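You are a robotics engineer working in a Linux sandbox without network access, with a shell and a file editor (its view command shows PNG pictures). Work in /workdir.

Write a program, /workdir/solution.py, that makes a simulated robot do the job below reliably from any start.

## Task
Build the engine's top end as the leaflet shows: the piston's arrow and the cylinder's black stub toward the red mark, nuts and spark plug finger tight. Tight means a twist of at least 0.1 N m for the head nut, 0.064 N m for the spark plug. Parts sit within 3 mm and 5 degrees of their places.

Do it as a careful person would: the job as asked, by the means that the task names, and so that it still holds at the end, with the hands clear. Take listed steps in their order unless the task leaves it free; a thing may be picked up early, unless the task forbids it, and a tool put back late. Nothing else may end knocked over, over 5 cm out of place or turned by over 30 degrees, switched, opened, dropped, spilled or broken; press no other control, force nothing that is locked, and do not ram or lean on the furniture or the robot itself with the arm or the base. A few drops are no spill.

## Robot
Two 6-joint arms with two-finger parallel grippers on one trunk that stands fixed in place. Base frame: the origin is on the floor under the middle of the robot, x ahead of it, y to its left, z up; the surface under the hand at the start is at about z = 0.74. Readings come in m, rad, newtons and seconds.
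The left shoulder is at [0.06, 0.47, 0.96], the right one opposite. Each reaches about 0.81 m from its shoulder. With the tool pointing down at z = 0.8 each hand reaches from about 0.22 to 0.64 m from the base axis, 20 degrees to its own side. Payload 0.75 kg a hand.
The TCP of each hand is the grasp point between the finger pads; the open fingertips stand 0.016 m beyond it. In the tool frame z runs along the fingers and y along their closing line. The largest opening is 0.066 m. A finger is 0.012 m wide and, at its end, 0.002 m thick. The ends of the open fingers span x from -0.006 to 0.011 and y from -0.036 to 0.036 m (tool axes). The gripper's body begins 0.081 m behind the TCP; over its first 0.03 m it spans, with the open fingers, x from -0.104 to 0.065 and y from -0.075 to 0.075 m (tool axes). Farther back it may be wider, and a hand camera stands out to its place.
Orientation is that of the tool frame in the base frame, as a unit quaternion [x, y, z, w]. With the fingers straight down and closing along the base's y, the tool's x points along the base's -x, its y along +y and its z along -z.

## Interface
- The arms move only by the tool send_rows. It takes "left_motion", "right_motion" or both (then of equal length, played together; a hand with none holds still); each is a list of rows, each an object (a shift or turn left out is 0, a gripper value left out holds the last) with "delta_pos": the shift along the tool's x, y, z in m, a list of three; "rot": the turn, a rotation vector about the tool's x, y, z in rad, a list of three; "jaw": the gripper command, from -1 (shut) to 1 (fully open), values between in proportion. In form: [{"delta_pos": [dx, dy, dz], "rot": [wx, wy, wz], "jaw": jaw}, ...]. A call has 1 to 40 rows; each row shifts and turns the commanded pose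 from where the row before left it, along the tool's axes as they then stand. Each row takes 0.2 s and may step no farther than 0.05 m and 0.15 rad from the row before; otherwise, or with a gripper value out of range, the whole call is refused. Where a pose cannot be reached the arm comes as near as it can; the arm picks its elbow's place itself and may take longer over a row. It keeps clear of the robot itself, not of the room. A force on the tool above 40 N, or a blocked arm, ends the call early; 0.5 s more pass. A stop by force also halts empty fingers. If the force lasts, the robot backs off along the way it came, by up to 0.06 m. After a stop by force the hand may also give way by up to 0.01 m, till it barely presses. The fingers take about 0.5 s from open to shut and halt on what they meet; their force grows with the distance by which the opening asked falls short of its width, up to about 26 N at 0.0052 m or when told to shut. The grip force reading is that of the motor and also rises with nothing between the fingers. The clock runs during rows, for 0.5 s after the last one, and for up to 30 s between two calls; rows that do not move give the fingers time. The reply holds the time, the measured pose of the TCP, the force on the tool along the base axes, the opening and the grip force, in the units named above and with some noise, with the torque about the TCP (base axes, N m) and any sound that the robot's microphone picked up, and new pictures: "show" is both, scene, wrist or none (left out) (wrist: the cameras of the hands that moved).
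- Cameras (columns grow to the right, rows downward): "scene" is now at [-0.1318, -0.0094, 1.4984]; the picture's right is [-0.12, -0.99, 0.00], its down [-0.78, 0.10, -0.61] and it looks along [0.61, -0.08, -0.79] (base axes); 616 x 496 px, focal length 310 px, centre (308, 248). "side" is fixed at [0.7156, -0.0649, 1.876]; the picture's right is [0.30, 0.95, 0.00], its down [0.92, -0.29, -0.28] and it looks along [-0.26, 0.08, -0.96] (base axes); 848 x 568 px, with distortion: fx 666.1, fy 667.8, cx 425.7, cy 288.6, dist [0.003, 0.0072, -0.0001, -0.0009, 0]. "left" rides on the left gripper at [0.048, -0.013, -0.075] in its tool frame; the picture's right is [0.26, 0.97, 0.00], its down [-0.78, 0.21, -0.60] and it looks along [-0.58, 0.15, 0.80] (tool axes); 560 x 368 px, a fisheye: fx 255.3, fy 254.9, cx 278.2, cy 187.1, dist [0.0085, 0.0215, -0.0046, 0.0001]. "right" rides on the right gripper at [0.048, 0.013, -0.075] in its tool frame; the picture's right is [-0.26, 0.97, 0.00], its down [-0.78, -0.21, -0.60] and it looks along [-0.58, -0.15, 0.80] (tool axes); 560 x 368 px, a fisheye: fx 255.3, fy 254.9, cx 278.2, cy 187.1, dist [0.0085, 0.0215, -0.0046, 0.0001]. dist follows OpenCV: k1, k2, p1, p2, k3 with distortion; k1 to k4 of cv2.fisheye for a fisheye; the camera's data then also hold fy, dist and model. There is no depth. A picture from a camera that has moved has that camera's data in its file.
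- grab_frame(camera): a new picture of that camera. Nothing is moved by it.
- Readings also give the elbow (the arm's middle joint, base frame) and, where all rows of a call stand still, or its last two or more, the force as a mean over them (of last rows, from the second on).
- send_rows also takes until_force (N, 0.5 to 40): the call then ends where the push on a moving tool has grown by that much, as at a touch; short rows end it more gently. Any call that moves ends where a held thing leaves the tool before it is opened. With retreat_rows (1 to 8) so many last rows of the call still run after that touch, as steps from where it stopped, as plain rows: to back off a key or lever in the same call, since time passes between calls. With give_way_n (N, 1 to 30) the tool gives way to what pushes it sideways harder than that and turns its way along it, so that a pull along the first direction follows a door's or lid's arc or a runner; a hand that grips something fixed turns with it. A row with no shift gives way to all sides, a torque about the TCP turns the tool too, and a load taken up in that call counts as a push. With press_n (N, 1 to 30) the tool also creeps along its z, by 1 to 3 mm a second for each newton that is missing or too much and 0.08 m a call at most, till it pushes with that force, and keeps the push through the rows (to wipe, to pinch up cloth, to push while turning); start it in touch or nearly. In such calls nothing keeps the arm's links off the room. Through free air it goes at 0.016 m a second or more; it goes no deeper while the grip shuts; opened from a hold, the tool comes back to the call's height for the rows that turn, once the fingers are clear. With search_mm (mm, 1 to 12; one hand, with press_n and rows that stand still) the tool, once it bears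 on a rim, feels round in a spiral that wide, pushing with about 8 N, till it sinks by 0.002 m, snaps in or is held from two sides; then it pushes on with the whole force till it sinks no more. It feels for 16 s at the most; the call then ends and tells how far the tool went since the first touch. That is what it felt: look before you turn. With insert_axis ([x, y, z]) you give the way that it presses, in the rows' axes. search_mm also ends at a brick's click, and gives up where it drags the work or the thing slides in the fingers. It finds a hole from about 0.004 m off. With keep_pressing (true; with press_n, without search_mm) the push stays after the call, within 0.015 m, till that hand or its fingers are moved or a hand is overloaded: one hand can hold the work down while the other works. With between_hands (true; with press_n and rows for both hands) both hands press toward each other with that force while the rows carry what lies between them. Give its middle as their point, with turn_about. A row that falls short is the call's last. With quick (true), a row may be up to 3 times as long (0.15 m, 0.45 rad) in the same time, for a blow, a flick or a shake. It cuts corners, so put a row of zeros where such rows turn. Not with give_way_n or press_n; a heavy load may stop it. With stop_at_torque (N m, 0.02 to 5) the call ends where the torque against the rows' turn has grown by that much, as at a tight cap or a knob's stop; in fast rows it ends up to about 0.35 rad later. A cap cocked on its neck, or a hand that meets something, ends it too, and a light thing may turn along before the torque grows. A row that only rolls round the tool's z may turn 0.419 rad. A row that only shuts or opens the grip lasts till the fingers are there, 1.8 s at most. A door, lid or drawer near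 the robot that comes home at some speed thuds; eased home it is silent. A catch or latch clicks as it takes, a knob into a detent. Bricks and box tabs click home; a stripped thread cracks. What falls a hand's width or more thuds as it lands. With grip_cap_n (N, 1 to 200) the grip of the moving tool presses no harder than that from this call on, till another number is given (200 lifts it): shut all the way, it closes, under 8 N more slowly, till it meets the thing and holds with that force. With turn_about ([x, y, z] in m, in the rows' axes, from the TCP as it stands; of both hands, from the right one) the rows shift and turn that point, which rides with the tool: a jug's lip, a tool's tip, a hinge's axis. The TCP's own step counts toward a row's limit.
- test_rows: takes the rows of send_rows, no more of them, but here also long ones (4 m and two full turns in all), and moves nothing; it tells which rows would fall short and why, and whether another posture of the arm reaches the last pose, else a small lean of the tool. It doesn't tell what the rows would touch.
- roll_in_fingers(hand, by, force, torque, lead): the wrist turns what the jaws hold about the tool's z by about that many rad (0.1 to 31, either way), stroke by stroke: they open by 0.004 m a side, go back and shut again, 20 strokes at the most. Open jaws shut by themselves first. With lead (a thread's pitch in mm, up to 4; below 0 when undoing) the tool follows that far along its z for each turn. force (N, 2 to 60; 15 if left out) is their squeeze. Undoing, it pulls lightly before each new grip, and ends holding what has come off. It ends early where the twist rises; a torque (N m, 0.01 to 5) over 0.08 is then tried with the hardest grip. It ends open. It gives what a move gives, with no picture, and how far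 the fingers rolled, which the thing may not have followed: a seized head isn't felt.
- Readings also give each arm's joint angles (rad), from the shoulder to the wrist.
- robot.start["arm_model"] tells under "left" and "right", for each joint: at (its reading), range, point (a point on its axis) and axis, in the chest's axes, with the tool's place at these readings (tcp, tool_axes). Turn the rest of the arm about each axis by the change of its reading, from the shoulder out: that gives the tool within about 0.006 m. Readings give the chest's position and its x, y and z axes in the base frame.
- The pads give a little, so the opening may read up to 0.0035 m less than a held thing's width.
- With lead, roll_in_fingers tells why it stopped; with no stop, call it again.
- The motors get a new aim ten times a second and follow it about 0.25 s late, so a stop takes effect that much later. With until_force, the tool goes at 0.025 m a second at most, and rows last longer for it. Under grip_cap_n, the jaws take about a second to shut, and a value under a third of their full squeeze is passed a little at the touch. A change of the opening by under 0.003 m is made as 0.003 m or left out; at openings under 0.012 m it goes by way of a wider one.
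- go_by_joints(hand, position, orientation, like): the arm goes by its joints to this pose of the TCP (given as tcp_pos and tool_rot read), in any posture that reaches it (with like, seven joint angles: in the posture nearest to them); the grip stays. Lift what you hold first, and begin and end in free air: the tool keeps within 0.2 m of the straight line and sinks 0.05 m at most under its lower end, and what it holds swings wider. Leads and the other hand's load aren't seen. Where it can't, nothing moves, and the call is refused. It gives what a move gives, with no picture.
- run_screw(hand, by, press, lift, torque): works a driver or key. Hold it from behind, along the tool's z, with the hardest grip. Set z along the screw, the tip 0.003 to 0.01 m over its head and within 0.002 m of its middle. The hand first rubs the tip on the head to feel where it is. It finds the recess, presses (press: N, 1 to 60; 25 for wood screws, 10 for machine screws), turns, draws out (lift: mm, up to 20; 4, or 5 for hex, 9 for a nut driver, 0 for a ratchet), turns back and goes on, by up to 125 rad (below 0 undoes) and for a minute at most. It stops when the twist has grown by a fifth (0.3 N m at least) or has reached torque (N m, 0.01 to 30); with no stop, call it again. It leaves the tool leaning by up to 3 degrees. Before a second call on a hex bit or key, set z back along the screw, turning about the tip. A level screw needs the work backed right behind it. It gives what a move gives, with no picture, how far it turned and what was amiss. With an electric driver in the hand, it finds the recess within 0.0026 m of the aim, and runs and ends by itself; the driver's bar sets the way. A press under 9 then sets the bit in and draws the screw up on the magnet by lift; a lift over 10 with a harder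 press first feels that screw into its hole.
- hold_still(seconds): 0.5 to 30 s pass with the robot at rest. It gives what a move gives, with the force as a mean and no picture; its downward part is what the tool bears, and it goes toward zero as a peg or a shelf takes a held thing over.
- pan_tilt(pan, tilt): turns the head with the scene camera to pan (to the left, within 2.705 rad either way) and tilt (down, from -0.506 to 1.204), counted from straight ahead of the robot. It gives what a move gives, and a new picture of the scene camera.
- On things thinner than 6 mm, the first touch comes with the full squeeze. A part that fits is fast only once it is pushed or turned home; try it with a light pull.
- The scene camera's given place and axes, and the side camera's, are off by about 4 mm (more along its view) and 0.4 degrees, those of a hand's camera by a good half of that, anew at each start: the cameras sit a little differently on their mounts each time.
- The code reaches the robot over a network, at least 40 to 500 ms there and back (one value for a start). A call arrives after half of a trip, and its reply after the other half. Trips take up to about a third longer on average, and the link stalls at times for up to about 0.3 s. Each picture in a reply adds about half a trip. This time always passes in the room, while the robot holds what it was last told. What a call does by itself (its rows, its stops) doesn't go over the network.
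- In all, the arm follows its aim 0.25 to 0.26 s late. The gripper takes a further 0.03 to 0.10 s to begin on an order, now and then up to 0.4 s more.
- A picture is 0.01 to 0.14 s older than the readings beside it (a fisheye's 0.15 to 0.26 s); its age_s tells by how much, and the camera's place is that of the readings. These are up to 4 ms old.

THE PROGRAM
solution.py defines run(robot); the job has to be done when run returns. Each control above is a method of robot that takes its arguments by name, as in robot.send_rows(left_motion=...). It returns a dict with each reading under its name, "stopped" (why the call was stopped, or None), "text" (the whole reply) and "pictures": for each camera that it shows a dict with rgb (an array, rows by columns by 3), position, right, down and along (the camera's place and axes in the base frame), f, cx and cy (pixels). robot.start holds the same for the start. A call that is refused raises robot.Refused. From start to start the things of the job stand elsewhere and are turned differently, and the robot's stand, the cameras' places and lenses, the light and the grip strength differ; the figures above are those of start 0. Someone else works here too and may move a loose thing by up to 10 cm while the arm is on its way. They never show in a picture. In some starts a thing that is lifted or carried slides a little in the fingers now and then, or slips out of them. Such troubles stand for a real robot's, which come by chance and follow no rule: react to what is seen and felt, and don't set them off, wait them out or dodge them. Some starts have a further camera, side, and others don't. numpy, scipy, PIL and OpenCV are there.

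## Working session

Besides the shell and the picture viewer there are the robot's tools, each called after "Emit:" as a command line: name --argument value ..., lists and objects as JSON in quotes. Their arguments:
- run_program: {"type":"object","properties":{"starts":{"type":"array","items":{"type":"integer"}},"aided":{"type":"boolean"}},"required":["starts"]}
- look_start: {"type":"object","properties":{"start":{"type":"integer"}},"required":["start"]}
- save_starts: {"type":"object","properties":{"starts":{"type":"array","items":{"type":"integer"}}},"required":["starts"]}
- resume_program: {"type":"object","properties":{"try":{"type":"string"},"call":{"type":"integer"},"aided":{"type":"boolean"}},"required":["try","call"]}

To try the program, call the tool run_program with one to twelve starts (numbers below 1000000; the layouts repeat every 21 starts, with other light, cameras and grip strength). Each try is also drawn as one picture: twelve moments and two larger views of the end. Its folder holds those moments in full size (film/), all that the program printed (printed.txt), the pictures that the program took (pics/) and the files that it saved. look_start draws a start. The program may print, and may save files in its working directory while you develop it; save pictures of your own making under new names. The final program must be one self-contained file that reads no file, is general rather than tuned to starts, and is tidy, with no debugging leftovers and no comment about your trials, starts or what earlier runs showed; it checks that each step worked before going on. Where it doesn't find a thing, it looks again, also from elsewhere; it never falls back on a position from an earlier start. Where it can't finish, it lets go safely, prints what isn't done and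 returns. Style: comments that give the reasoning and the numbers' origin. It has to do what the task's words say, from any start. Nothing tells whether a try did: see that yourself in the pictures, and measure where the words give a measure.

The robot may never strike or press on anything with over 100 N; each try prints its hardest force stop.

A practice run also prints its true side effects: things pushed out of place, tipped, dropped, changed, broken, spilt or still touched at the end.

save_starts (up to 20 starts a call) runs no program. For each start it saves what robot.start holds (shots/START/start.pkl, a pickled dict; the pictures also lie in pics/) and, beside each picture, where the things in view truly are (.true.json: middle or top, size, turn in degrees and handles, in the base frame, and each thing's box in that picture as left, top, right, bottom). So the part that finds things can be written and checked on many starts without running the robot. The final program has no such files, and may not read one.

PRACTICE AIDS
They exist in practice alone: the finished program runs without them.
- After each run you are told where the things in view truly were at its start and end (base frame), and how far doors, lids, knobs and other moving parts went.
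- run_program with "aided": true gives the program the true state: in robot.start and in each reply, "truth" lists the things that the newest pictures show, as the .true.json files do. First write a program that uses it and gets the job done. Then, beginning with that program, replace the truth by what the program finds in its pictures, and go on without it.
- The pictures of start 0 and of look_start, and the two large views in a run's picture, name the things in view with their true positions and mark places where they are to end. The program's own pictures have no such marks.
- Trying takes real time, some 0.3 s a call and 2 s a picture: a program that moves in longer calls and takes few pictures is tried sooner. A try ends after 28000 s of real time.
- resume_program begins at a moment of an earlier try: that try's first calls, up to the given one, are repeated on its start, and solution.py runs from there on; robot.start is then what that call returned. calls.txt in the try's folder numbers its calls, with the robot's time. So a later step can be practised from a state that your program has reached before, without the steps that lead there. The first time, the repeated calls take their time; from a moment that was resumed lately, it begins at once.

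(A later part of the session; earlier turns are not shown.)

```bash
cd /workdir; sed -n 1,290p src/p_job.py
```

```text
# ----------------------------------------------------------------------------------------------
# Assembling.  Seats and targets are poses of a part in the engine's frame.
# ----------------------------------------------------------------------------------------------

PISTON_RADIUS = 17.7 * MM
# Where a part catches on a rim, it is tried so far to each side (mm) of where it seems to belong.
SEARCH = [(0, 0), (0, 0), (0, 0.9), (0, -0.9), (0.9, 0), (-0.9, 0)]
SEATED_DOUBT = doubt(np.array([1, 1, 3]), np.array([4, 4, 2]))


class Assembler(Handler):
    def goal_costs(self, arm, part, seats, way_in):
        """For each seat and grip: the cost of bringing a part there along the vector `way_in`, and
        of letting go of it.  Of a part that is held, only that grip counts."""
        held = arm.held is part
        tools = self.engine.T @ seats[:, None] @ (inv(part.local)[None] if held else part.kind.grips)
        tools, back = tools.reshape(-1, 1, 4, 4), -self.engine.T[:3, :3] @ way_in
        widths = np.tile([arm.width] if held else part.kind.widths, len(seats))
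        obstacles = self.obstacles(arm, [part], other_arm=False)
        # The gaps come out too small beside edges, so a grip that is already made gets some grace.
        needed = -2.5 * MM if held else 0.5 * MM
        costs = posture_costs(arm, shifted(tools, np.outer([1, 0.6, 0.3, 0], back)), widths, obstacles,
                              needed=needed, weight=part.kind.weight)
        costs += 0.5 * posture_costs(arm, tools @ APPROACH, widths + RELEASE, obstacles, needed=needed - 2 * MM)
        return costs.reshape(len(seats), -1)

    def bring(self, arm, part, seats, way_in, sights, then=()):
        """Fetches a part and holds it before the best of its seats, which it returns.  The other
        hand's camera is set to watch the points `sights` of the engine."""
        if arm.held is not part:
            self.fetch(part, arm, self.goal_costs(arm, part, seats, way_in).min(0) + part.kind.costs)
        self.check_hold(arm, self.shoot(arm))
        costs = self.goal_costs(arm, part, seats, way_in)[:, 0]
        note('bring', part.kind.name, costs.min())  #D
        if np.isinf(costs.min()):
            self.put_away(arm)
            raise Trouble("the %s can't reach its place as it is held" % part.kind.name)
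        seat = seats[costs.argmin()]
        goal = joints_for(arm.side, self.holding_at(arm, shifted(seat, -way_in)))
        if self.gaps(arm, goal[None])[0] < 0.015:
            self.park(self.other(arm))
        self.travel(arm, goal)
        tool = self.holding_at(arm, seat)
        way = [shifted(tool, -share * self.engine.T[:3, :3] @ way_in) for share in (0.6, 0)]
        self.watch(arm, sights, way + [tool @ APPROACH[-1]] + [self.holding_at(arm, seat @ T) for T in then])
        views = self.look_at_work(arm)
        self.check_hold(arm, views)
        self.check_facing(part, views)
        arm.way_out = self.holding_at(arm, shifted(seat, -way_in))
        return seat

    def watch(self, arm, sights, poses):
        """Sets the other hand to look at these points of the engine, out of the way of the poses
        that the working hand is to go through."""
        helper = self.other(arm)
        busy = [body for q in joints_for(arm.side, np.array(poses)) for body in arm.body(q)]
        self.open_hand(helper)
        cost, q = self.vantage(helper, carry(self.engine.T, sights), 0.15, 25 * DEG, avoid=busy)
        if np.isinf(cost):
            return self.park(helper)        # the working hand's own camera will do
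        self.travel(helper, q)

    def look_at_work(self, arm):
        views = self.shoot(arm, self.other(arm))
        for view in views:
            self.track(view, self.engine, 0.38)
        self.track(views[1], arm, 0.55)
        return views

    def sighted(self, view, part):
        """Measures a part on the engine.  A gasket has the outline of what it lies on, so if it is
        in doubt its colour must be there too; the pin's few edges are spoilt by glare."""
        if part.kind in GASKETS and part.trust < SURE:
            self.arrange(view, [part])
            T = inv(view.T) @ part.T
            face = view.pixel(carry(T, GASKET_FACE[view.sees(carry(T, GASKET_FACE + 2.5 * MM * Z), 1 * MM)]))
            tint = Tints(view, self.bounds, self.engine.T).maps[part.kind.colour].astype(np.float32)
            note('  colour', view.pic.get('name'), len(face), len(face) and sample(tint, face).mean())  #D
            if len(face) < 20 or sample(tint, face).mean() < 0.3:
                return False
        return self.track(view, part, 0.33 if part.kind is PIN else 0.4).good

    def examine(self, arm, part):
        """The pictures in which a part on the engine is seen, from other places if need be."""
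        views = [view for view in self.look_at_work(arm) if self.sighted(view, part)]
        rays = []
        for slope in (35, 15, 55):
            if views:
                break
            self.park(self.other(arm))
            self.open_hand(arm)
            view = self.look_from(arm, carry(part.T, part.kind.skin), 0.115 + part.shape.radius, slope, rays)
            if view:
                rays.append(view.camera.T[:3, 2])
                self.track(view, self.engine, 0.38)
                views = [view] * self.sighted(view, part)
        return views

    def check_facing(self, part, views):
        """Up here the stub and the arrow show clearly; if one points the other way, so it is noted."""
        if part.kind in EVIDENCE:  #D
            note('facing check', [self.facing(view, part) for view in views])  #D
        if part.kind in EVIDENCE and sum(self.facing(view, part) for view in views) < -0.4:
            part.local = part.local @ HALF_TURN
            if part.parent in self.arms:
                part.parent.grasp = part.parent.grasp @ HALF_TURN
            raise Trouble('the %s is the wrong way round' % part.kind.name)

    def confirm(self, arm, part, seat, shift, angle):
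        """Makes sure that a part that was let go is within this shift and angle of its seat."""
        views = self.examine(arm, part)
        if not views:
            part.set(part.T, LYING_DOUBT)
            part.trust = 0
            raise Trouble("the %s isn't to be seen on the engine" % part.kind.name)
        self.check_facing(part, views)
        off = apart(part, self.engine.T @ seat, part.kind.turns)
        note('placed', mmdeg(change_between(seat, part.local)), truth_off(self, part))  #D
        if off[0] > shift or off[1] > angle:
            raise Trouble('the %s is %.1f mm and %.0f degrees off its seat'
                          % (part.kind.name, off[0] / MM, off[1] / DEG))

    def fell_into_place(self, arm, part, seat):
        """Whether a part that was lost over the engine has come to rest on its seat."""
        if part.trust or not self.over_engine(part):
            return False
        if part.kind in (*GASKETS, CYLINDER, HEAD):
            # On the studs' ends, right over its seat, it might pass for seated.
            self.search_engine(part)
            if part.trust and apart(part, self.engine.T @ seat, part.kind.turns)[0] > 0.008:
                return False
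        lost = part.T
        seat = inv(self.engine.T) @ nearest(self.engine.T @ seat @ part.kind.turns, lost)
        part.set(seat, SEATED_DOUBT, self.engine)
        part.trust = 1
        part.trust = SURE if self.examine(arm, part) else 0
        if not part.trust:
            part.set(lost, LYING_DOUBT)
        return part.trust > 0

    def holding_at(self, arm, target):
        """The tool's pose that puts the held part at a target."""
        return self.engine.T @ target @ inv(arm.held.local)

    def short_of(self, part, target):
        """The shift that would still take a part to a target."""
        return target[:3, 3] - (inv(self.engine.T) @ part.T)[:3, 3]

    def align(self, arm, target, toward, point=np.zeros(3)):
        """Holds the part at a target in free air, once the pictures agree that it is there."""
        part = arm.held
        for _ in range(4):
            self.settle(arm, self.holding_at(arm, target), self.engine.T[:3, :3] @ toward,
                        point=carry(part.local, point), tries=4)
            self.check_hold(arm, self.look_at_work(arm))
            miss = carry(target, point) - carry(inv(self.engine.T) @ part.T, point)
            note('align', mmdeg(change_between(self.engine.T @ target, part.T)), truth_off(self, part))  #D
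            if norm(miss - 0.6 * toward * (miss @ toward)) < 0.8 * MM:
                return

    def enter(self, arm, entry, toward, depth, point=np.zeros(3)):
        """Takes the held part past the pose `entry`, where it meets its guides, and `depth` in."""
        part, side = arm.held, np.cross(Y if toward[2] else Z, toward)
        for a, b in SEARCH:
            target = shifted(entry, (a * side + b * np.cross(toward, side)) * MM)
            self.align(arm, shifted(target, -0.004 * toward), toward, point)
            self.slide(arm, self.holding_at(arm, shifted(target, depth * toward)))
            short = self.short_of(part, shifted(target, depth * toward)) @ toward
            if short < 0.45 * depth:
                # The readings alone can't tell entering from sliding in the fingers.
                self.check_hold(arm, self.look_at_work(arm))
                short = self.short_of(part, shifted(target, depth * toward)) @ toward
            note('enter', part.kind.name, (a, b), 'short', short / MM, mmdeg(change_between(self.engine.T @ entry, part.T)), truth_off(self, part))  #D
            if short < 0.45 * depth:
                return
            self.slide(arm, shifted(arm.T, self.engine.T[:3, :3] @ toward * -0.008))
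        raise Trouble("the %s doesn't go in" % part.kind.name)

    def advance(self, arm, target, toward):
        """Takes the held part on along its guides; if it sticks it is pressed harder, and then
        tried a little to each side."""
        part, ahead, side = arm.held, self.engine.T[:3, :3] @ toward, np.cross(Y if toward[2] else Z, toward)
        for force, (a, b) in zip((0, 0, 3, 6, 4, 4, 4, 4), SEARCH[:2] + SEARCH):
            aside = (a * side + b * np.cross(toward, side)) * MM
            while True:
                before = self.short_of(part, target) @ toward
                step = min(before, 0.02)
                self.slide(arm, self.holding_at(arm, shifted(target, aside + (step - before) * toward)), force * ahead)
                short = self.short_of(part, target) @ toward
                note('advance F', force, a, b, mmdeg(change_between(self.engine.T @ target, part.T)))  #D
                if short < 1.2 * MM or before - short < 0.4 * step:
                    break
            if short < 1.2 * MM or force:
                self.check_hold(arm, self.look_at_work(arm))
                if self.short_of(part, target) @ toward < 2.3 * MM:
                    return
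            if force > 3:
                self.slide(arm, shifted(arm.T, -0.004 * ahead))
        raise Trouble('the %s sticks on its way in' % part.kind.name)

    def stack(self, part, seat_mm, entry_mm, drop_mm):
        """Puts a part on from above: it meets its guides at the height `entry_mm`, and is let go
        `drop_mm` over its seat."""
        arm, seat, rise = self.right, pose(seat_mm * MM * Z), (STUD_TOP + 12 - seat_mm - drop_mm) * MM
        if not self.fell_into_place(arm, part, seat):
            sights = np.array([(*stud, z) for stud in STUDS for z in (entry_mm - 10, entry_mm)]) * MM
            low = self.bring(arm, part, shifted(seat, drop_mm * MM * Z) @ part.kind.turns, -rise * Z, sights)
            seat = shifted(low, -drop_mm * MM * Z)
            self.settle(arm, arm.way_out, -Z, 2 * MM, tries=3)
            self.enter(arm, shifted(seat, (entry_mm - seat_mm) * MM * Z), -Z, 0.008)
            self.advance(arm, low, -Z)
            note('sunk', mmdeg(change_between(self.engine.T @ seat, part.T)), truth_off(self, part))  #D
            self.let_go(arm, seat, SEATED_DOUBT, self.engine)
        # A gasket may hang on the studs; the next part takes it down.
        self.confirm(arm, part, seat, *((0.012, 15 * DEG) if part.kind in GASKETS else (2.8 * MM, 4.5 * DEG)))

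    def fit_pin(self, pin, piston):
        """From the robot's side: as far as the fingers can follow it, then on with their tips."""
        arm = self.left
        toward = Y * np.sign(self.engine.T[0, 1])
        home = pose(EYE * MM * Z, rz(np.pi / 2))
        started = shifted(home, -0.0175 * toward)
        if pin.parent is not self.engine and not self.fell_into_place(arm, pin, started):
            sights = np.array([(x, -20 * toward[1], EYE + z) for x in (-5, 5) for z in (-5, 5)]) * MM
            low = self.bring(arm, pin, started @ PIN.turns, 0.032 * toward, sights)
            for view in self.look_at_work(arm):
                self.track(view, piston)
            hole = carry(piston.local, PIN_HOLE * MM * Z - PISTON_RADIUS * toward)
            note('hole', hole / MM, mmdeg(change_between(pose((0, 0, (EYE - PIN_HOLE) * MM)), piston.local)))  #D
            self.enter(arm, pose(hole - 0.016 * toward, low[:3, :3]), toward, 0.007, 0.016 * toward @ low[:3, :3])
            self.advance(arm, low, toward)
            note('pin in', mmdeg(change_between(self.engine.T @ low, pin.T)), truth_off(self, pin), truth_off(self, piston))  #D
            self.let_go(arm, low, doubt(1.5, 2), self.engine)
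            self.confirm(arm, pin, low, 0.008, 12 * DEG)
        self.push_pin(arm, pin, toward)
        pin.set(home, doubt(1, 1), self.engine)
        # A pin that had missed the rod's eye would have lifted the piston out of this pose.
        piston.loosen(doubt(0.7, 1))
        seen = self.examine(arm, piston)
        note('pushed', truth_off(self, pin), truth_off(self, piston))  #D
        if not seen:
            raise Trouble("the piston isn't to be seen on its rod")

    def push_pin(self, arm, pin, toward):
        """Pushes with a corner of the shut fingers, which follows the pin into the piston's hole."""
        ahead = self.engine.T[:3, :3] @ toward
        end = pin.T[:3, 3] - 0.016 * ahead
        last = carry(self.engine.T, EYE * MM * Z - 0.016 * toward)
        R = np.array([swing(X, ahead) @ rx(roll * DEG) @ ry(-pitch * DEG) @ rz(flip) @ DOWN
                      for roll in range(-90, 91, 15) for pitch in (40, 50, 60) for flip in (0, np.pi)])
        corners = np.insert(FINGER[:2], 1, 0, axis=1) * MM
        corner = corners[np.argmax(corners @ (ahead @ R).T, axis=0)]
        tools = pose(-np.einsum('nij,nj->ni', R, corner), R)
        poses = np.stack([shifted(tools, p) for p in (end - 0.025 * ahead, end, last - 0.005 * ahead)], 1)
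        costs = posture_costs(arm, poses, 0.0, self.obstacles(arm, [pin]), needed=1 * MM)
        k = np.argmin(costs + 0.5 * np.linalg.norm(joints_for(arm.side, poses[:, 0]) - arm.true_q, axis=1))
        if np.isinf(costs[k]):
            self.park(self.other(arm))
            raise Trouble("the fingers can't get at the pin")
        self.jaw(arm, 0)
        self.travel(arm, joints_for(arm.side, poses[k, 0]))
        arm.way_out = poses[k, 0]
        for back in (0.015, 0.005):
            self.settle(arm, shifted(tools[k], end - back * ahead), ahead, point=corner[k])
            for view in self.look_at_work(arm):
                self.track(view, pin)
            end = pin.T[:3, 3] - 0.016 * ahead
        for force in (0, 3, 6, 10):
            self.slide(arm, shifted(tools[k], last), force * ahead)
            short = (last - carry(arm.T, corner[k])) @ ahead
            note('push', force, (last - carry(arm.T, corner[k])) / MM)  #D
            if short < 0.8 * MM:
                break
        self.back_off(arm)
        # The pin is 3.4 mm shorter than the piston is wide, and has to end within it.
        if short > 1.5 * MM:
            pin.set(shifted(pose(EYE * MM * Z, rz(np.pi / 2)), -short * toward), doubt(2, 1), self.engine)
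            raise Trouble("the pin doesn't go home")


# ----------------------------------------------------------------------------------------------
# Threads.  So far from its shoulder the hand can't stand upright, so it leans and swings round
# the thread's axis, stroke by stroke.
# ----------------------------------------------------------------------------------------------

HEADINGS = -np.arange(0, 360, 10) * DEG     # clockwise, as the threads run
PITCH = 1.25 * MM
SWING_ROOM = 0.009      # the fingers stand so much wider than the flats while they swing back
# When the part is tight, its corners force the fingers apart; against their full squeeze that
```

```bash
cd /workdir; sed -n 291,520p src/p_job.py; cat dev/harness.py
```

```text
# takes about 0.3 N m, well over what is asked and no more than fingers can do.
CAM = 0.7 * MM


def arc(first, last, step=7.5 * DEG):
    return np.linspace(first, last, max(round(abs(first - last) / step), 1) + 1)[1:]


class Screwer(Assembler):
    def stroke_costs(self, arm, part, places, grips, widths):
        """For strokes of a sixth and of a third of a turn, each first heading and each grip: the
        cost of turning a part at these places."""
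        tools = np.stack([self.engine.T @ T @ pose(R=rz(HEADINGS))[:, None] @ grips for T in places], 2)
        costs = posture_costs(arm, tools.reshape(-1, len(places), 4, 4), np.tile(widths + SWING_ROOM, len(HEADINGS)),
                              self.obstacles(arm, [part], other_arm=False), needed=-1 * MM)
        costs = costs.reshape(len(HEADINGS), -1)
        q = joints_for(arm.side, tools[:, :, 0])
        costs[np.abs(np.roll(q, -1, 0) - q).max(2) > 0.6] = np.inf
        return np.array([np.max([np.roll(costs, -k, 0) for k in range(steps + 1)], axis=0) + extra
                         for steps, extra in ((6, 1.5), (12, 0.0))])

    def swing_rows(self, arm, tools, pace):
        return arm.rows_along(joints_for(arm.side, np.array(tools)), pace)

    def start_thread(self, arm, part, top):
        """Sets a part on its thread and gives it a first turn; a light pull shows if it has taken."""
        kind = part.kind
        if arm.held is not part:
            self.fetch(part, arm, self.stroke_costs(arm, part, [top], kind.grips, kind.widths).min((0, 1)) + kind.costs)
        self.check_hold(arm, self.shoot(arm))
        costs = self.stroke_costs(arm, part, [top], inv(part.local)[None], np.array([arm.width]))
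        if np.isinf(costs.min()):
            self.put_away(arm)
            raise Trouble("the %s can't be turned as it is held" % kind.name)
        long, k, _ = np.unravel_index(costs.argmin(), costs.shape)
        note('first stroke', costs.min(), long, HEADINGS[k] / DEG)  #D
        entry, turns = top @ pose(R=rz(HEADINGS[k])), pose(R=rz(arc(0, -60 * DEG * (1 + long))))
        sights = top[:3, 3] + np.outer([-0.003, 0.003, 0.012], Z) + 0.012 * Y
        self.bring(arm, part, entry[None], -0.025 * Z, sights, turns[3::4])
        for a, b in SEARCH:
            target = shifted(entry, np.array([a, b, 0]) * MM)
            self.align(arm, shifted(target, 0.004 * Z), -Z)
            low = shifted(target, -0.005 * Z)
            self.slide(arm, self.holding_at(arm, low))
            note('set on', mmdeg(change_between(self.engine.T @ entry, part.T)))  #D
            self.send({arm: self.swing_rows(arm, self.holding_at(arm, low @ turns), 0.6) + [{}]})
            note('turned', mmdeg(change_between(self.engine.T @ entry, part.T)), arm.opening)  #D
            self.slide(arm, self.holding_at(arm, shifted(entry, 0.005 * Z) @ turns[-1]))
            self.check_hold(arm, self.look_at_work(arm))
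            note('pulled', mmdeg(change_between(self.engine.T @ entry, part.T)), truth_off(self, part), arm.opening)  #D
            seen = inv(self.engine.T) @ part.T
            if seen[2, 3] < top[2, 3] + 1 * MM and norm((seen - top)[:2, 3]) < 2.5 * MM:
                return self.let_go(arm, pose(np.r_[top[:2, 3], seen[2, 3]], rz(heading(seen[:3, 0]))),
                                   doubt(np.array([0.4, 0.4, 1]), np.array([0.5, 0.5, 3])), self.engine)
            self.slide(arm, shifted(arm.T, 0.004 * Z))
            self.send({arm: self.swing_rows(arm, self.holding_at(arm, shifted(entry, 0.009 * Z) @ turns[::-1]), 0.6)})
        self.back_off(arm)
        self.put_away(arm)
        raise Trouble("the %s's thread doesn't take" % kind.name)

    def run_down(self, arm, part, seat, height):
        """Turns a part down its thread by its flats, at this height on it, until it is tight."""
        kind, width = part.kind, part.kind.widths[0]
        options = np.array([g[0] for g in grips([(0, 0, height)], [0], PITCHES, 2, 0)])
        costs = self.stroke_costs(arm, part, [pose(part.local[:3, 3]), seat], options, np.full(len(options), width))
        if np.isinf(costs.min()):
            raise Trouble('no room to turn the %s' % kind.name)
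        long, k, g = np.unravel_index(costs.argmin(), costs.shape)
        note('strokes', costs.min(), long, HEADINGS[k] / DEG, grip_name(options[g]))  #D
        first, last = HEADINGS[k], HEADINGS[k] - (1 + long) * 60 * DEG

        def tool(angle, down=0.0):
            return self.engine.T @ pose(np.r_[seat[:2, 3], part.local[2, 3] - down], rz(angle)) @ options[g]

        def flats_at():
            return first + 12 * DEG - (first + 12 * DEG - heading(part.local[:3, 0])) % (60 * DEG)

        start, poses = flats_at(), np.array([tool(a) for a in np.linspace(first, last, 5)])
        self.jaw(arm, width + SWING_ROOM)
        if self.gaps(arm, joints_for(arm.side, poses @ APPROACH[-1])).min() < 0.015:
            self.park(self.other(arm))
        self.travel(arm, joints_for(arm.side, tool(start) @ APPROACH[-1]))
        self.watch(arm, part.local[:3, 3] + np.outer([0, 0.006, 0.012], Z) + 0.012 * Y, poses)
        arm.way_out = arm.T
        self.settle(arm, tool(start) @ APPROACH[1], tool(start)[:3, 2], 1 * MM)
        for view in self.look_at_work(arm):
            self.track(view, part)
        self.settle(arm, tool(start), tool(start)[:3, 2], 1 * MM, tries=3)
        free, cammed = [], 0
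        for stroke in range(60):
            # Near the seat the opening is read every 15 degrees, before a corner can get through.
            left = part.local[2, 3] - seat[2, 3]
            rows, at, twists, least, forced = [{'jaw': -1.0}], start, [], np.inf, False
            log = []  #D
            for stop in arc(start, last, 15 * DEG) if left < 1.8 * MM or cammed else [last]:
                rows += self.swing_rows(arm, [tool(a, 0.5 * MM) for a in arc(at, stop)], 1.0)
                ended = self.send({arm: rows}, grip_cap_n=200)
                rows, at, least = [], stop, min(least, arm.opening)
                twists.append(arm.torque @ arm.T[:3, 2] / arm.T[2, 2])
                log.append('%.1f/%.2f' % (arm.opening / MM, twists[-1]))  #D
                astray = norm(change_between(tool(at), arm.T)[:2]) > 4 * MM
                forced = not ended or astray or arm.opening > min(least, width - PAD_GIVE + 0.3 * MM) + CAM
                if forced:
                    break
            if least < width - 0.004:
                self.jaw(arm, width + SWING_ROOM)
                part.set(shifted(part.T, -part.local[2, 3] * Z), LYING_DOUBT)
                part.trust, arm.way_out = 0, tool(at) @ APPROACH[-1]
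                raise Trouble("the %s isn't on its thread" % kind.name)
            note('stroke', stroke, ' '.join(log), 'end', mmdeg(change_between(tool(at), arm.T)), 'left %.1f' % (left / MM), 'FORCED' * int(forced), truth_off(self, part)[:34])  #D
            twist = max(twists) - np.median(free or [0])
            free += twists * (not forced)
            down = 0 if forced else (start - at) / (2 * np.pi) * PITCH
            part.local = pose(np.r_[seat[:2, 3], max(part.local[2, 3] - down, seat[2, 3] - 0.5 * MM)], rz(at))
            part.loosen(doubt(np.array([0.02, 0.02, 0.2 + forced]), np.array([0.1, 0.1, 2 + 10 * forced])))
            ajar = [{'jaw': jaw_value(width + SWING_ROOM)}]
            if forced:
                self.relax(arm)
                self.send({arm: ajar})
                arm.way_out = tool(at) @ APPROACH[-1]
                self.back_off(arm)
                for view in self.look_at_work(arm):
                    self.track(view, part)
                cammed += 1
                note('forced', twist, cammed, mmdeg(change_between(seat, part.local)), truth_off(self, part))  #D
                if part.local[2, 3] < seat[2, 3] + 2 * MM and (twist > 0.17 or cammed > 2):
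                    return
                if cammed > 4:
                    raise Trouble('the %s binds on its thread' % kind.name)
                start = flats_at()
                self.travel(arm, joints_for(arm.side, tool(start) @ APPROACH[-1]))
                arm.way_out = arm.T
                self.settle(arm, tool(start), tool(start)[:3, 2], 1 * MM, tries=3)
                continue
            start, back = first, [tool(a) for a in arc(last, first)]
            self.send({arm: ajar + self.swing_rows(arm, back[:-1], 1.0) + self.swing_rows(arm, back[-1:], 0.4) + [{}]})
            arm.aim = arm.aim - 0.5 * (arm.meant - arm.true_q)
            if stroke % 4 == 0:
                for view in self.look_at_work(arm):
                    self.track(view, part)
            if norm(change_between(tool(first), arm.T)[:3]) > 2 * MM:
                self.slide(arm, tool(first))
        raise Trouble('the %s never gets tight' % kind.name)

    def screw(self, part, at, top_mm, seat_mm, height_mm):
        # Fingers that slid off in the pull have left the part where it should be.
        started = pose(np.r_[at, top_mm - 2] * MM, rz(heading((inv(self.engine.T) @ part.T)[:3, 0])))
        if part.parent is not self.engine and not self.fell_into_place(self.right, part, started):
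            self.start_thread(self.right, part, pose(np.r_[at, top_mm] * MM))
        self.run_down(self.right, part, pose(np.r_[at, seat_mm] * MM), height_mm)


# ----------------------------------------------------------------------------------------------
# The job, in the leaflet's order.
# ----------------------------------------------------------------------------------------------

ATTEMPTS = 6
HEAD_SEAT = DECK + 2 * SHEET + 54


class Job(Screwer):
    def get_ready(self):
        self.survey()
        for arm in self.arms:
            self.calibrate(arm)
        self.search(self.parts, 16)

    def fit_nut(self, stud):
        """Goes on with the nut that is in hand or on this stud, or else takes the handiest."""
        def cost(nut):
            here = norm(carry(inv(self.engine.T), nut.middle)[:2] / MM - stud) < 15
            if nut.parent is self.engine:
                return -2 if here else np.inf
            if nut.parent is not None or here:
                return -1
            return abs(norm(nut.middle - SHOULDER['right']) - 0.45) + 0.2 * (nut.T[2, 2] < 0.8) + (not nut.trust)
        nut = min((part for part in self.parts if part.kind is NUT), key=cost)
        self.screw(nut, stud, STUD_TOP, HEAD_SEAT + HEAD_TOP, 13)

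    def steps(self):
        """The gaskets and the piston drop their last few mm, for the fingers can't follow them to
        the deck; the others are pressed home.  The nuts are tightened crosswise."""
        part = self.part
        return [
            ('finding the parts', self.get_ready),
            ('the base gasket', lambda: self.stack(part(BASE_GASKET), DECK, STUD_TOP, 8)),
            ('the piston', lambda: self.stack(part(PISTON), EYE - PIN_HOLE, EYE + 8.6, 4.5)),
            ('the wrist pin', lambda: self.fit_pin(part(PIN), part(PISTON))),
            ('the cylinder', lambda: self.stack(part(CYLINDER), DECK + SHEET, STUD_TOP, -1)),
            ('the head gasket', lambda: self.stack(part(HEAD_GASKET), HEAD_SEAT - SHEET, STUD_TOP, 8)),
            ('the head', lambda: self.stack(part(HEAD), HEAD_SEAT, STUD_TOP, -1)),
            *(('head nut %d' % (n + 1), lambda k=k: self.fit_nut(STUDS[k])) for n, k in enumerate((0, 3, 1, 2))),
            ('the spark plug', lambda: self.screw(part(PLUG), (0, 0), HEAD_SEAT + BOSS,
                                                  HEAD_SEAT + BOSS - PLUG_THREAD, 23))]

    def attempt(self, step, attempts=ATTEMPTS):
        """Tries a step until it works; each new try begins clear of the work."""
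        for _ in range(attempts):
            try:
                for arm in self.arms:
                    self.back_off(arm)
                step()
                return True
            except (Trouble, self.robot.Refused) as trouble:
                print('trouble:', trouble)
                note('TROUBLE', trouble)  #D
        return False

    def clear_off(self, arm):
        if arm.held is not None:
            self.put_away(arm)
        if arm.held is not None:
            self.put_away(arm, anywhere=True)
        self.park(arm)

    def run(self):
        steps = self.steps()
        while steps and self.attempt(steps[0][1]):
            print('done:', steps.pop(0)[0])
        for arm in self.arms:
            self.attempt(lambda: self.clear_off(arm), 3)
        if steps:
            print('not done:', ', '.join(name for name, _ in steps))


def run(robot):
    Job(robot).run()

# ---------------- dev harness ----------------
import pickle, time, traceback, base64, zlib
np.set_printoptions(linewidth=200,suppress=True,precision=3)
DEV=dict(lines=[],fits=[],calls=0,t=0,truth={},sends=[],cpu=0)
def note(*a):
    DEV['lines'].append('%4d %4.0f '%(DEV['calls'],DEV['t'])+' '.join(('%.4g'%x if isinstance(x,float) else str(x)) for x in a))
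def mmdeg(c): return '['+' '.join('%.1f'%x for x in np.r_[c[:3]*1e3,c[3:]/DEG])+']'
def grip_name(G):
    z=G[:3,2]; y=G[:3,1]; x=np.cross(y,Z)
    return 'at%s az%.0f p%.0f'%(np.round(carry(G,TIP)*1e3),heading(x)/DEG,np.arctan2(z@x,-z[2])/DEG)
NAMES={'base gasket':'green base gasket','head gasket':'copper head gasket','piston':'piston','pin':'wrist pin','cylinder':'finned cylinder','head':'cylinder head','nut':'head nut','plug':'spark plug'}
def truth_off(job,thing):
    c=[t for t in DEV['truth'].get('last',[]) if t['name']==NAMES[thing.kind.name]]
    if not c: return ''
    m=thing.middle if thing.kind is not CYLINDER else carry(thing.T,[0,0,0.027])
    t=min(c,key=lambda t:norm(t['centre']-m))
    return 'TRUE %s yaw %s/%.0f tilt %s/%.0f est-true %s'%(np.round(carry(inv(job.engine.T),t['centre'])*1e3),t['yaw'],heading(thing.T[:3,0])/DEG,t['tilt'],np.arccos(np.clip(thing.T[2,2],-1,1))/DEG,np.round((m-t['centre'])*1e3,1))
class Spy:
    def __init__(s,r): s._r=r; s.start=r.start; s.Refused=r.Refused
    def __getattr__(s,n):
        f=getattr(s._r,n)
        def g(**k):
            r=f(**k); DEV['calls']+=1; DEV['t']=r.get('t',DEV['t'])
            if r.get('truth'): DEV['truth']['last']=r['truth']
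            for c,p in r.get('pictures',{}).items(): p['name']='%03d_%s'%(DEV['calls'],c)
            if r.get('stopped'): note('STOPPED',r['stopped'][:70],r['left_contact_force'],r['right_contact_force'])
            for l in r['text'].split('\n'):
                if l and not l.startswith(('t:','left_','right_','chest','head pan','left joints','right joints','truth','taken','stops so far','stops so far','stopped in row')) and not r.get('pictures'): note('TEXT',l[:200])
            DEV['reply']={a:b for a,b in r.items() if a not in('pictures','text')}
            return r
        return g
_vi=View.__init__
def _init(s,p): _vi(s,p); s.pic=p
View.__init__=_init
def _label(f): return f.kind.name if getattr(f,'kind',None) else 'hand '+f.side if isinstance(f,Arm) else 'engine' if f.shape is ENGINE else 'leaflet' if f.shape is LEAFLET else 'board'
def _shape_key(sh):
    for k,v in globals().items():
        if v is sh: return k
        if isinstance(v,Kind) and v.shape is sh: return k+'.shape'
    return None
PICS={}
_track=Rig.track
def track(s,view,frame,*a,**k):
    if DEV.get('quiet'): return _track(s,view,frame,*a,**k)
    prior=inv(view.camera.T)@frame.T
    f=_track(s,view,frame,*a,**k); own=frame is view.camera.parent
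    name=view.pic.get('name','000')
    if name not in PICS: PICS[name]={**view.pic,'rgb':cv2.imencode('.png',view.rgb)[1]}
    hands={id(a.shape):'hand_shape(%.1f)'%(a.opening/MM) for a in s.arms}
    key=lambda sh: hands.get(id(sh)) or _shape_key(sh)
    DEV['fits'].append(dict(pic=name,what=_label(frame),shape=key(frame.shape),T=f.T,prior=prior,cov=f.cov,score=f.score,count=f.count,good=f.good,surprise=f.surprise,cam=view.camera.T,covers=[(key(sh),T) for sh,T in view.covers],truth=DEV['truth'].get('last'),held=isinstance(getattr(frame,'parent',None),Arm)))
    if not own or not f.good: note('  fit',name,_label(frame),'%.2f n%d s%.1f'%(f.score,f.count,f.surprise),'' if f.good else 'BAD',mmdeg(change_between(prior,f.T)))
    return f
Rig.track=track
_send=Rig.send
def send(s,rows,**k):
    q0={a.side:a.q for a in rows}
    try: return _send(s,rows,**k)
    finally:
        for a in rows: DEV['sends'].append(dict(call=DEV['calls'],side=a.side,q0=q0[a.side],q=a.q,aim=a.aim,lead=a.lead(a.q)+a.way*a.play(a.q),meant=a.meant-a.bias,rows=len(rows[a]),T=a.T,reply=DEV.get('reply')))
Rig.send=send
_settle=Rig.settle
def settle(s,arm,goal,toward,within=0.6*MM,point=TIP,tries=6):
    n=DEV['calls']; r=_settle(s,arm,goal,toward,within,point,tries)
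    if within<=1*MM: note('  settle',arm.side,DEV['calls']-n,'calls',r,mmdeg(np.r_[carry(arm.T,point)-carry(goal,point),turn_of(arm.T[:3,:3]@goal[:3,:3].T)]))
    return r
Rig.settle=settle
import io
def _named():
    g=globals(); d={}
    for k,v in g.items():
        if isinstance(v,(Shape,Kind,type)): d[k]=v
        if isinstance(v,Kind): d[k+'.shape']=v.shape
    return d
def snapshot(job,name):
    ids={id(v):k for k,v in _named().items()}; ids[id(job.robot)]='ROBOT'; ids.update({id(a.lens):'LENS'+a.side for a in job.arms})
    f=io.BytesIO(); p=pickle.Pickler(f); p.persistent_id=lambda o: ids.get(id(o)); p.dump(job)
    open('snap_%s_%d.b64'%(name,DEV['calls']),'w').write(base64.b64encode(zlib.compress(f.getvalue())).decode()); note('SNAP',name)
def restore(robot,text,calls):
    d={**_named(),'ROBOT':robot,'LENSleft':None,'LENSright':None}; u=pickle.Unpickler(io.BytesIO(zlib.decompress(base64.b64decode(text)))); u.persistent_load=d.get
    DEV['calls']=calls; DEV['truth']['last']=robot.start.get('truth',[]); job=u.load()
    for t in job.parts: vars(t).setdefault('grace',0.0)
    pics=robot.send_rows(left_motion=[{}],right_motion=[{}],show='wrist')['pictures']
    for a in job.arms: a.lens=View(pics[a.side]); a.lens.blank(a.lens.covered([(hand_shape(66),inv(a.camera.local))],12))
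    return job
def dump():
    open('notes.txt','w').write('\n'.join(DEV['lines'])+'\n')
    pickle.dump(dict(fits=DEV['fits'],sends=DEV['sends'],pics=PICS,extra=DEV.get('extra')),open('dev.pkl','wb'))
def run(robot):
    t0=time.process_time()
    try: main(Spy(robot))
    except Exception:
        import sys; e=sys.exc_info(); tb="EXC %r at "%e[1]+" < ".join("%s:%d"%(f.name,f.lineno) for f in traceback.extract_tb(e[2])[::-1][:6]); note(tb); print(tb)
    finally:
        note('END cpu',time.process_time()-t0); print(DEV['lines'][-1]); dump()
```

```bash
cd /workdir; cat dev/replay.py; grep -n ".\{111,\}" src/*.py | grep -v '#D$' | cut -c1-60 | wc -l; grep -n ".\{111,\}" src/*.py | grep -v '#D$' | awk -F: '{print $1":"$2}' | tr '\n' ' '; python -m pyflakes --version; python -m flake8 --version; python -m pycodestyle --version; ls /tmp/*.py 2>/dev/null | tail -20
```

```text
"""Rebuilds, for a stored picture, the belief from the fits made so far (fixtures) and gives Tints."""
exec(open('/workdir/dev/det.py').read())
import re
def fixtures_from_notes(job,run):
    L=[l for l in open('/workdir/runs/%s/notes.txt'%run) if ' fixture ' in l]
    out=[]
    for l in L:
        m=re.search(r'\[([^\]]*)\] (\S+) (\S+)',l); out.append((int(l.split()[3]),np.array(m.group(1).split(),float),float(m.group(2)),m.group(3)))
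    return out
def setup(run):
    D,job,truth=prep(run)
    for what,things in (('leaflet',[job.leaflet]),('board',job.boards)):
        for t in things:
            key=_shape_key(t.shape); F=[f for f in D['fits'] if f['shape']==key and f['good'] and f['pic']<'060']
            if F: T=F[-1]['cam']@F[-1]['T']; put_at(t,T,flat_doubt(1,0.3))
    return D,job,truth
def tints_of(D,job,name,known=()):
    v=pose_view(D,job,name); arm=v.camera.parent
    v.blank(v.covered([(arm.shape,inv(arm.camera.local))],2)); job.arrange(v,job.loose+job.boards)
    t=Tints(v,job.bounds,job.engine.T)
    if job.boards[1].trust: t.take(PLUG_RING,inv(v.T)@job.boards[1].T)
    return v,t
32
src/c_view.py:107 src/c_view.py:132 src/d_parts.py:206 src/d_parts.py:211 src/d_parts.py:212 src/d_parts.py:213 src/d_parts.py:226 src/e_arm.py:62 src/j_spot.py:102 src/k_find.py:79 src/k_find.py:109 src/k_find.py:171 src/k_find.py:261 src/k_find.py:318 src/m_handle.py:30 src/m_handle.py:59 src/m_handle.py:126 src/m_handle.py:147 src/m_handle.py:212 src/m_handle.py:262 src/m_handle.py:264 src/m_handle.py:294 src/p_job.py:25 src/p_job.py:189 src/p_job.py:231 src/p_job.py:304 src/p_job.py:319 src/p_job.py:346 src/p_job.py:355 src/p_job.py:426 src/p_job.py:466 src/p_job.py:482 /tmp/a.py
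/tmp/an.py
/tmp/b.py
/tmp/fp.py
/tmp/g.py
/tmp/mr.py
/tmp/old.py
/tmp/p.py
/tmp/t.py
/tmp/t1.py
/tmp/t2.py
/tmp/t3.py
/tmp/t4.py
/tmp/t5.py
/tmp/t6.py
/tmp/t7.py
python3.13: No module named pyflakes
python3.13: No module named flake8
python3.13: No module named pycodestyle
```

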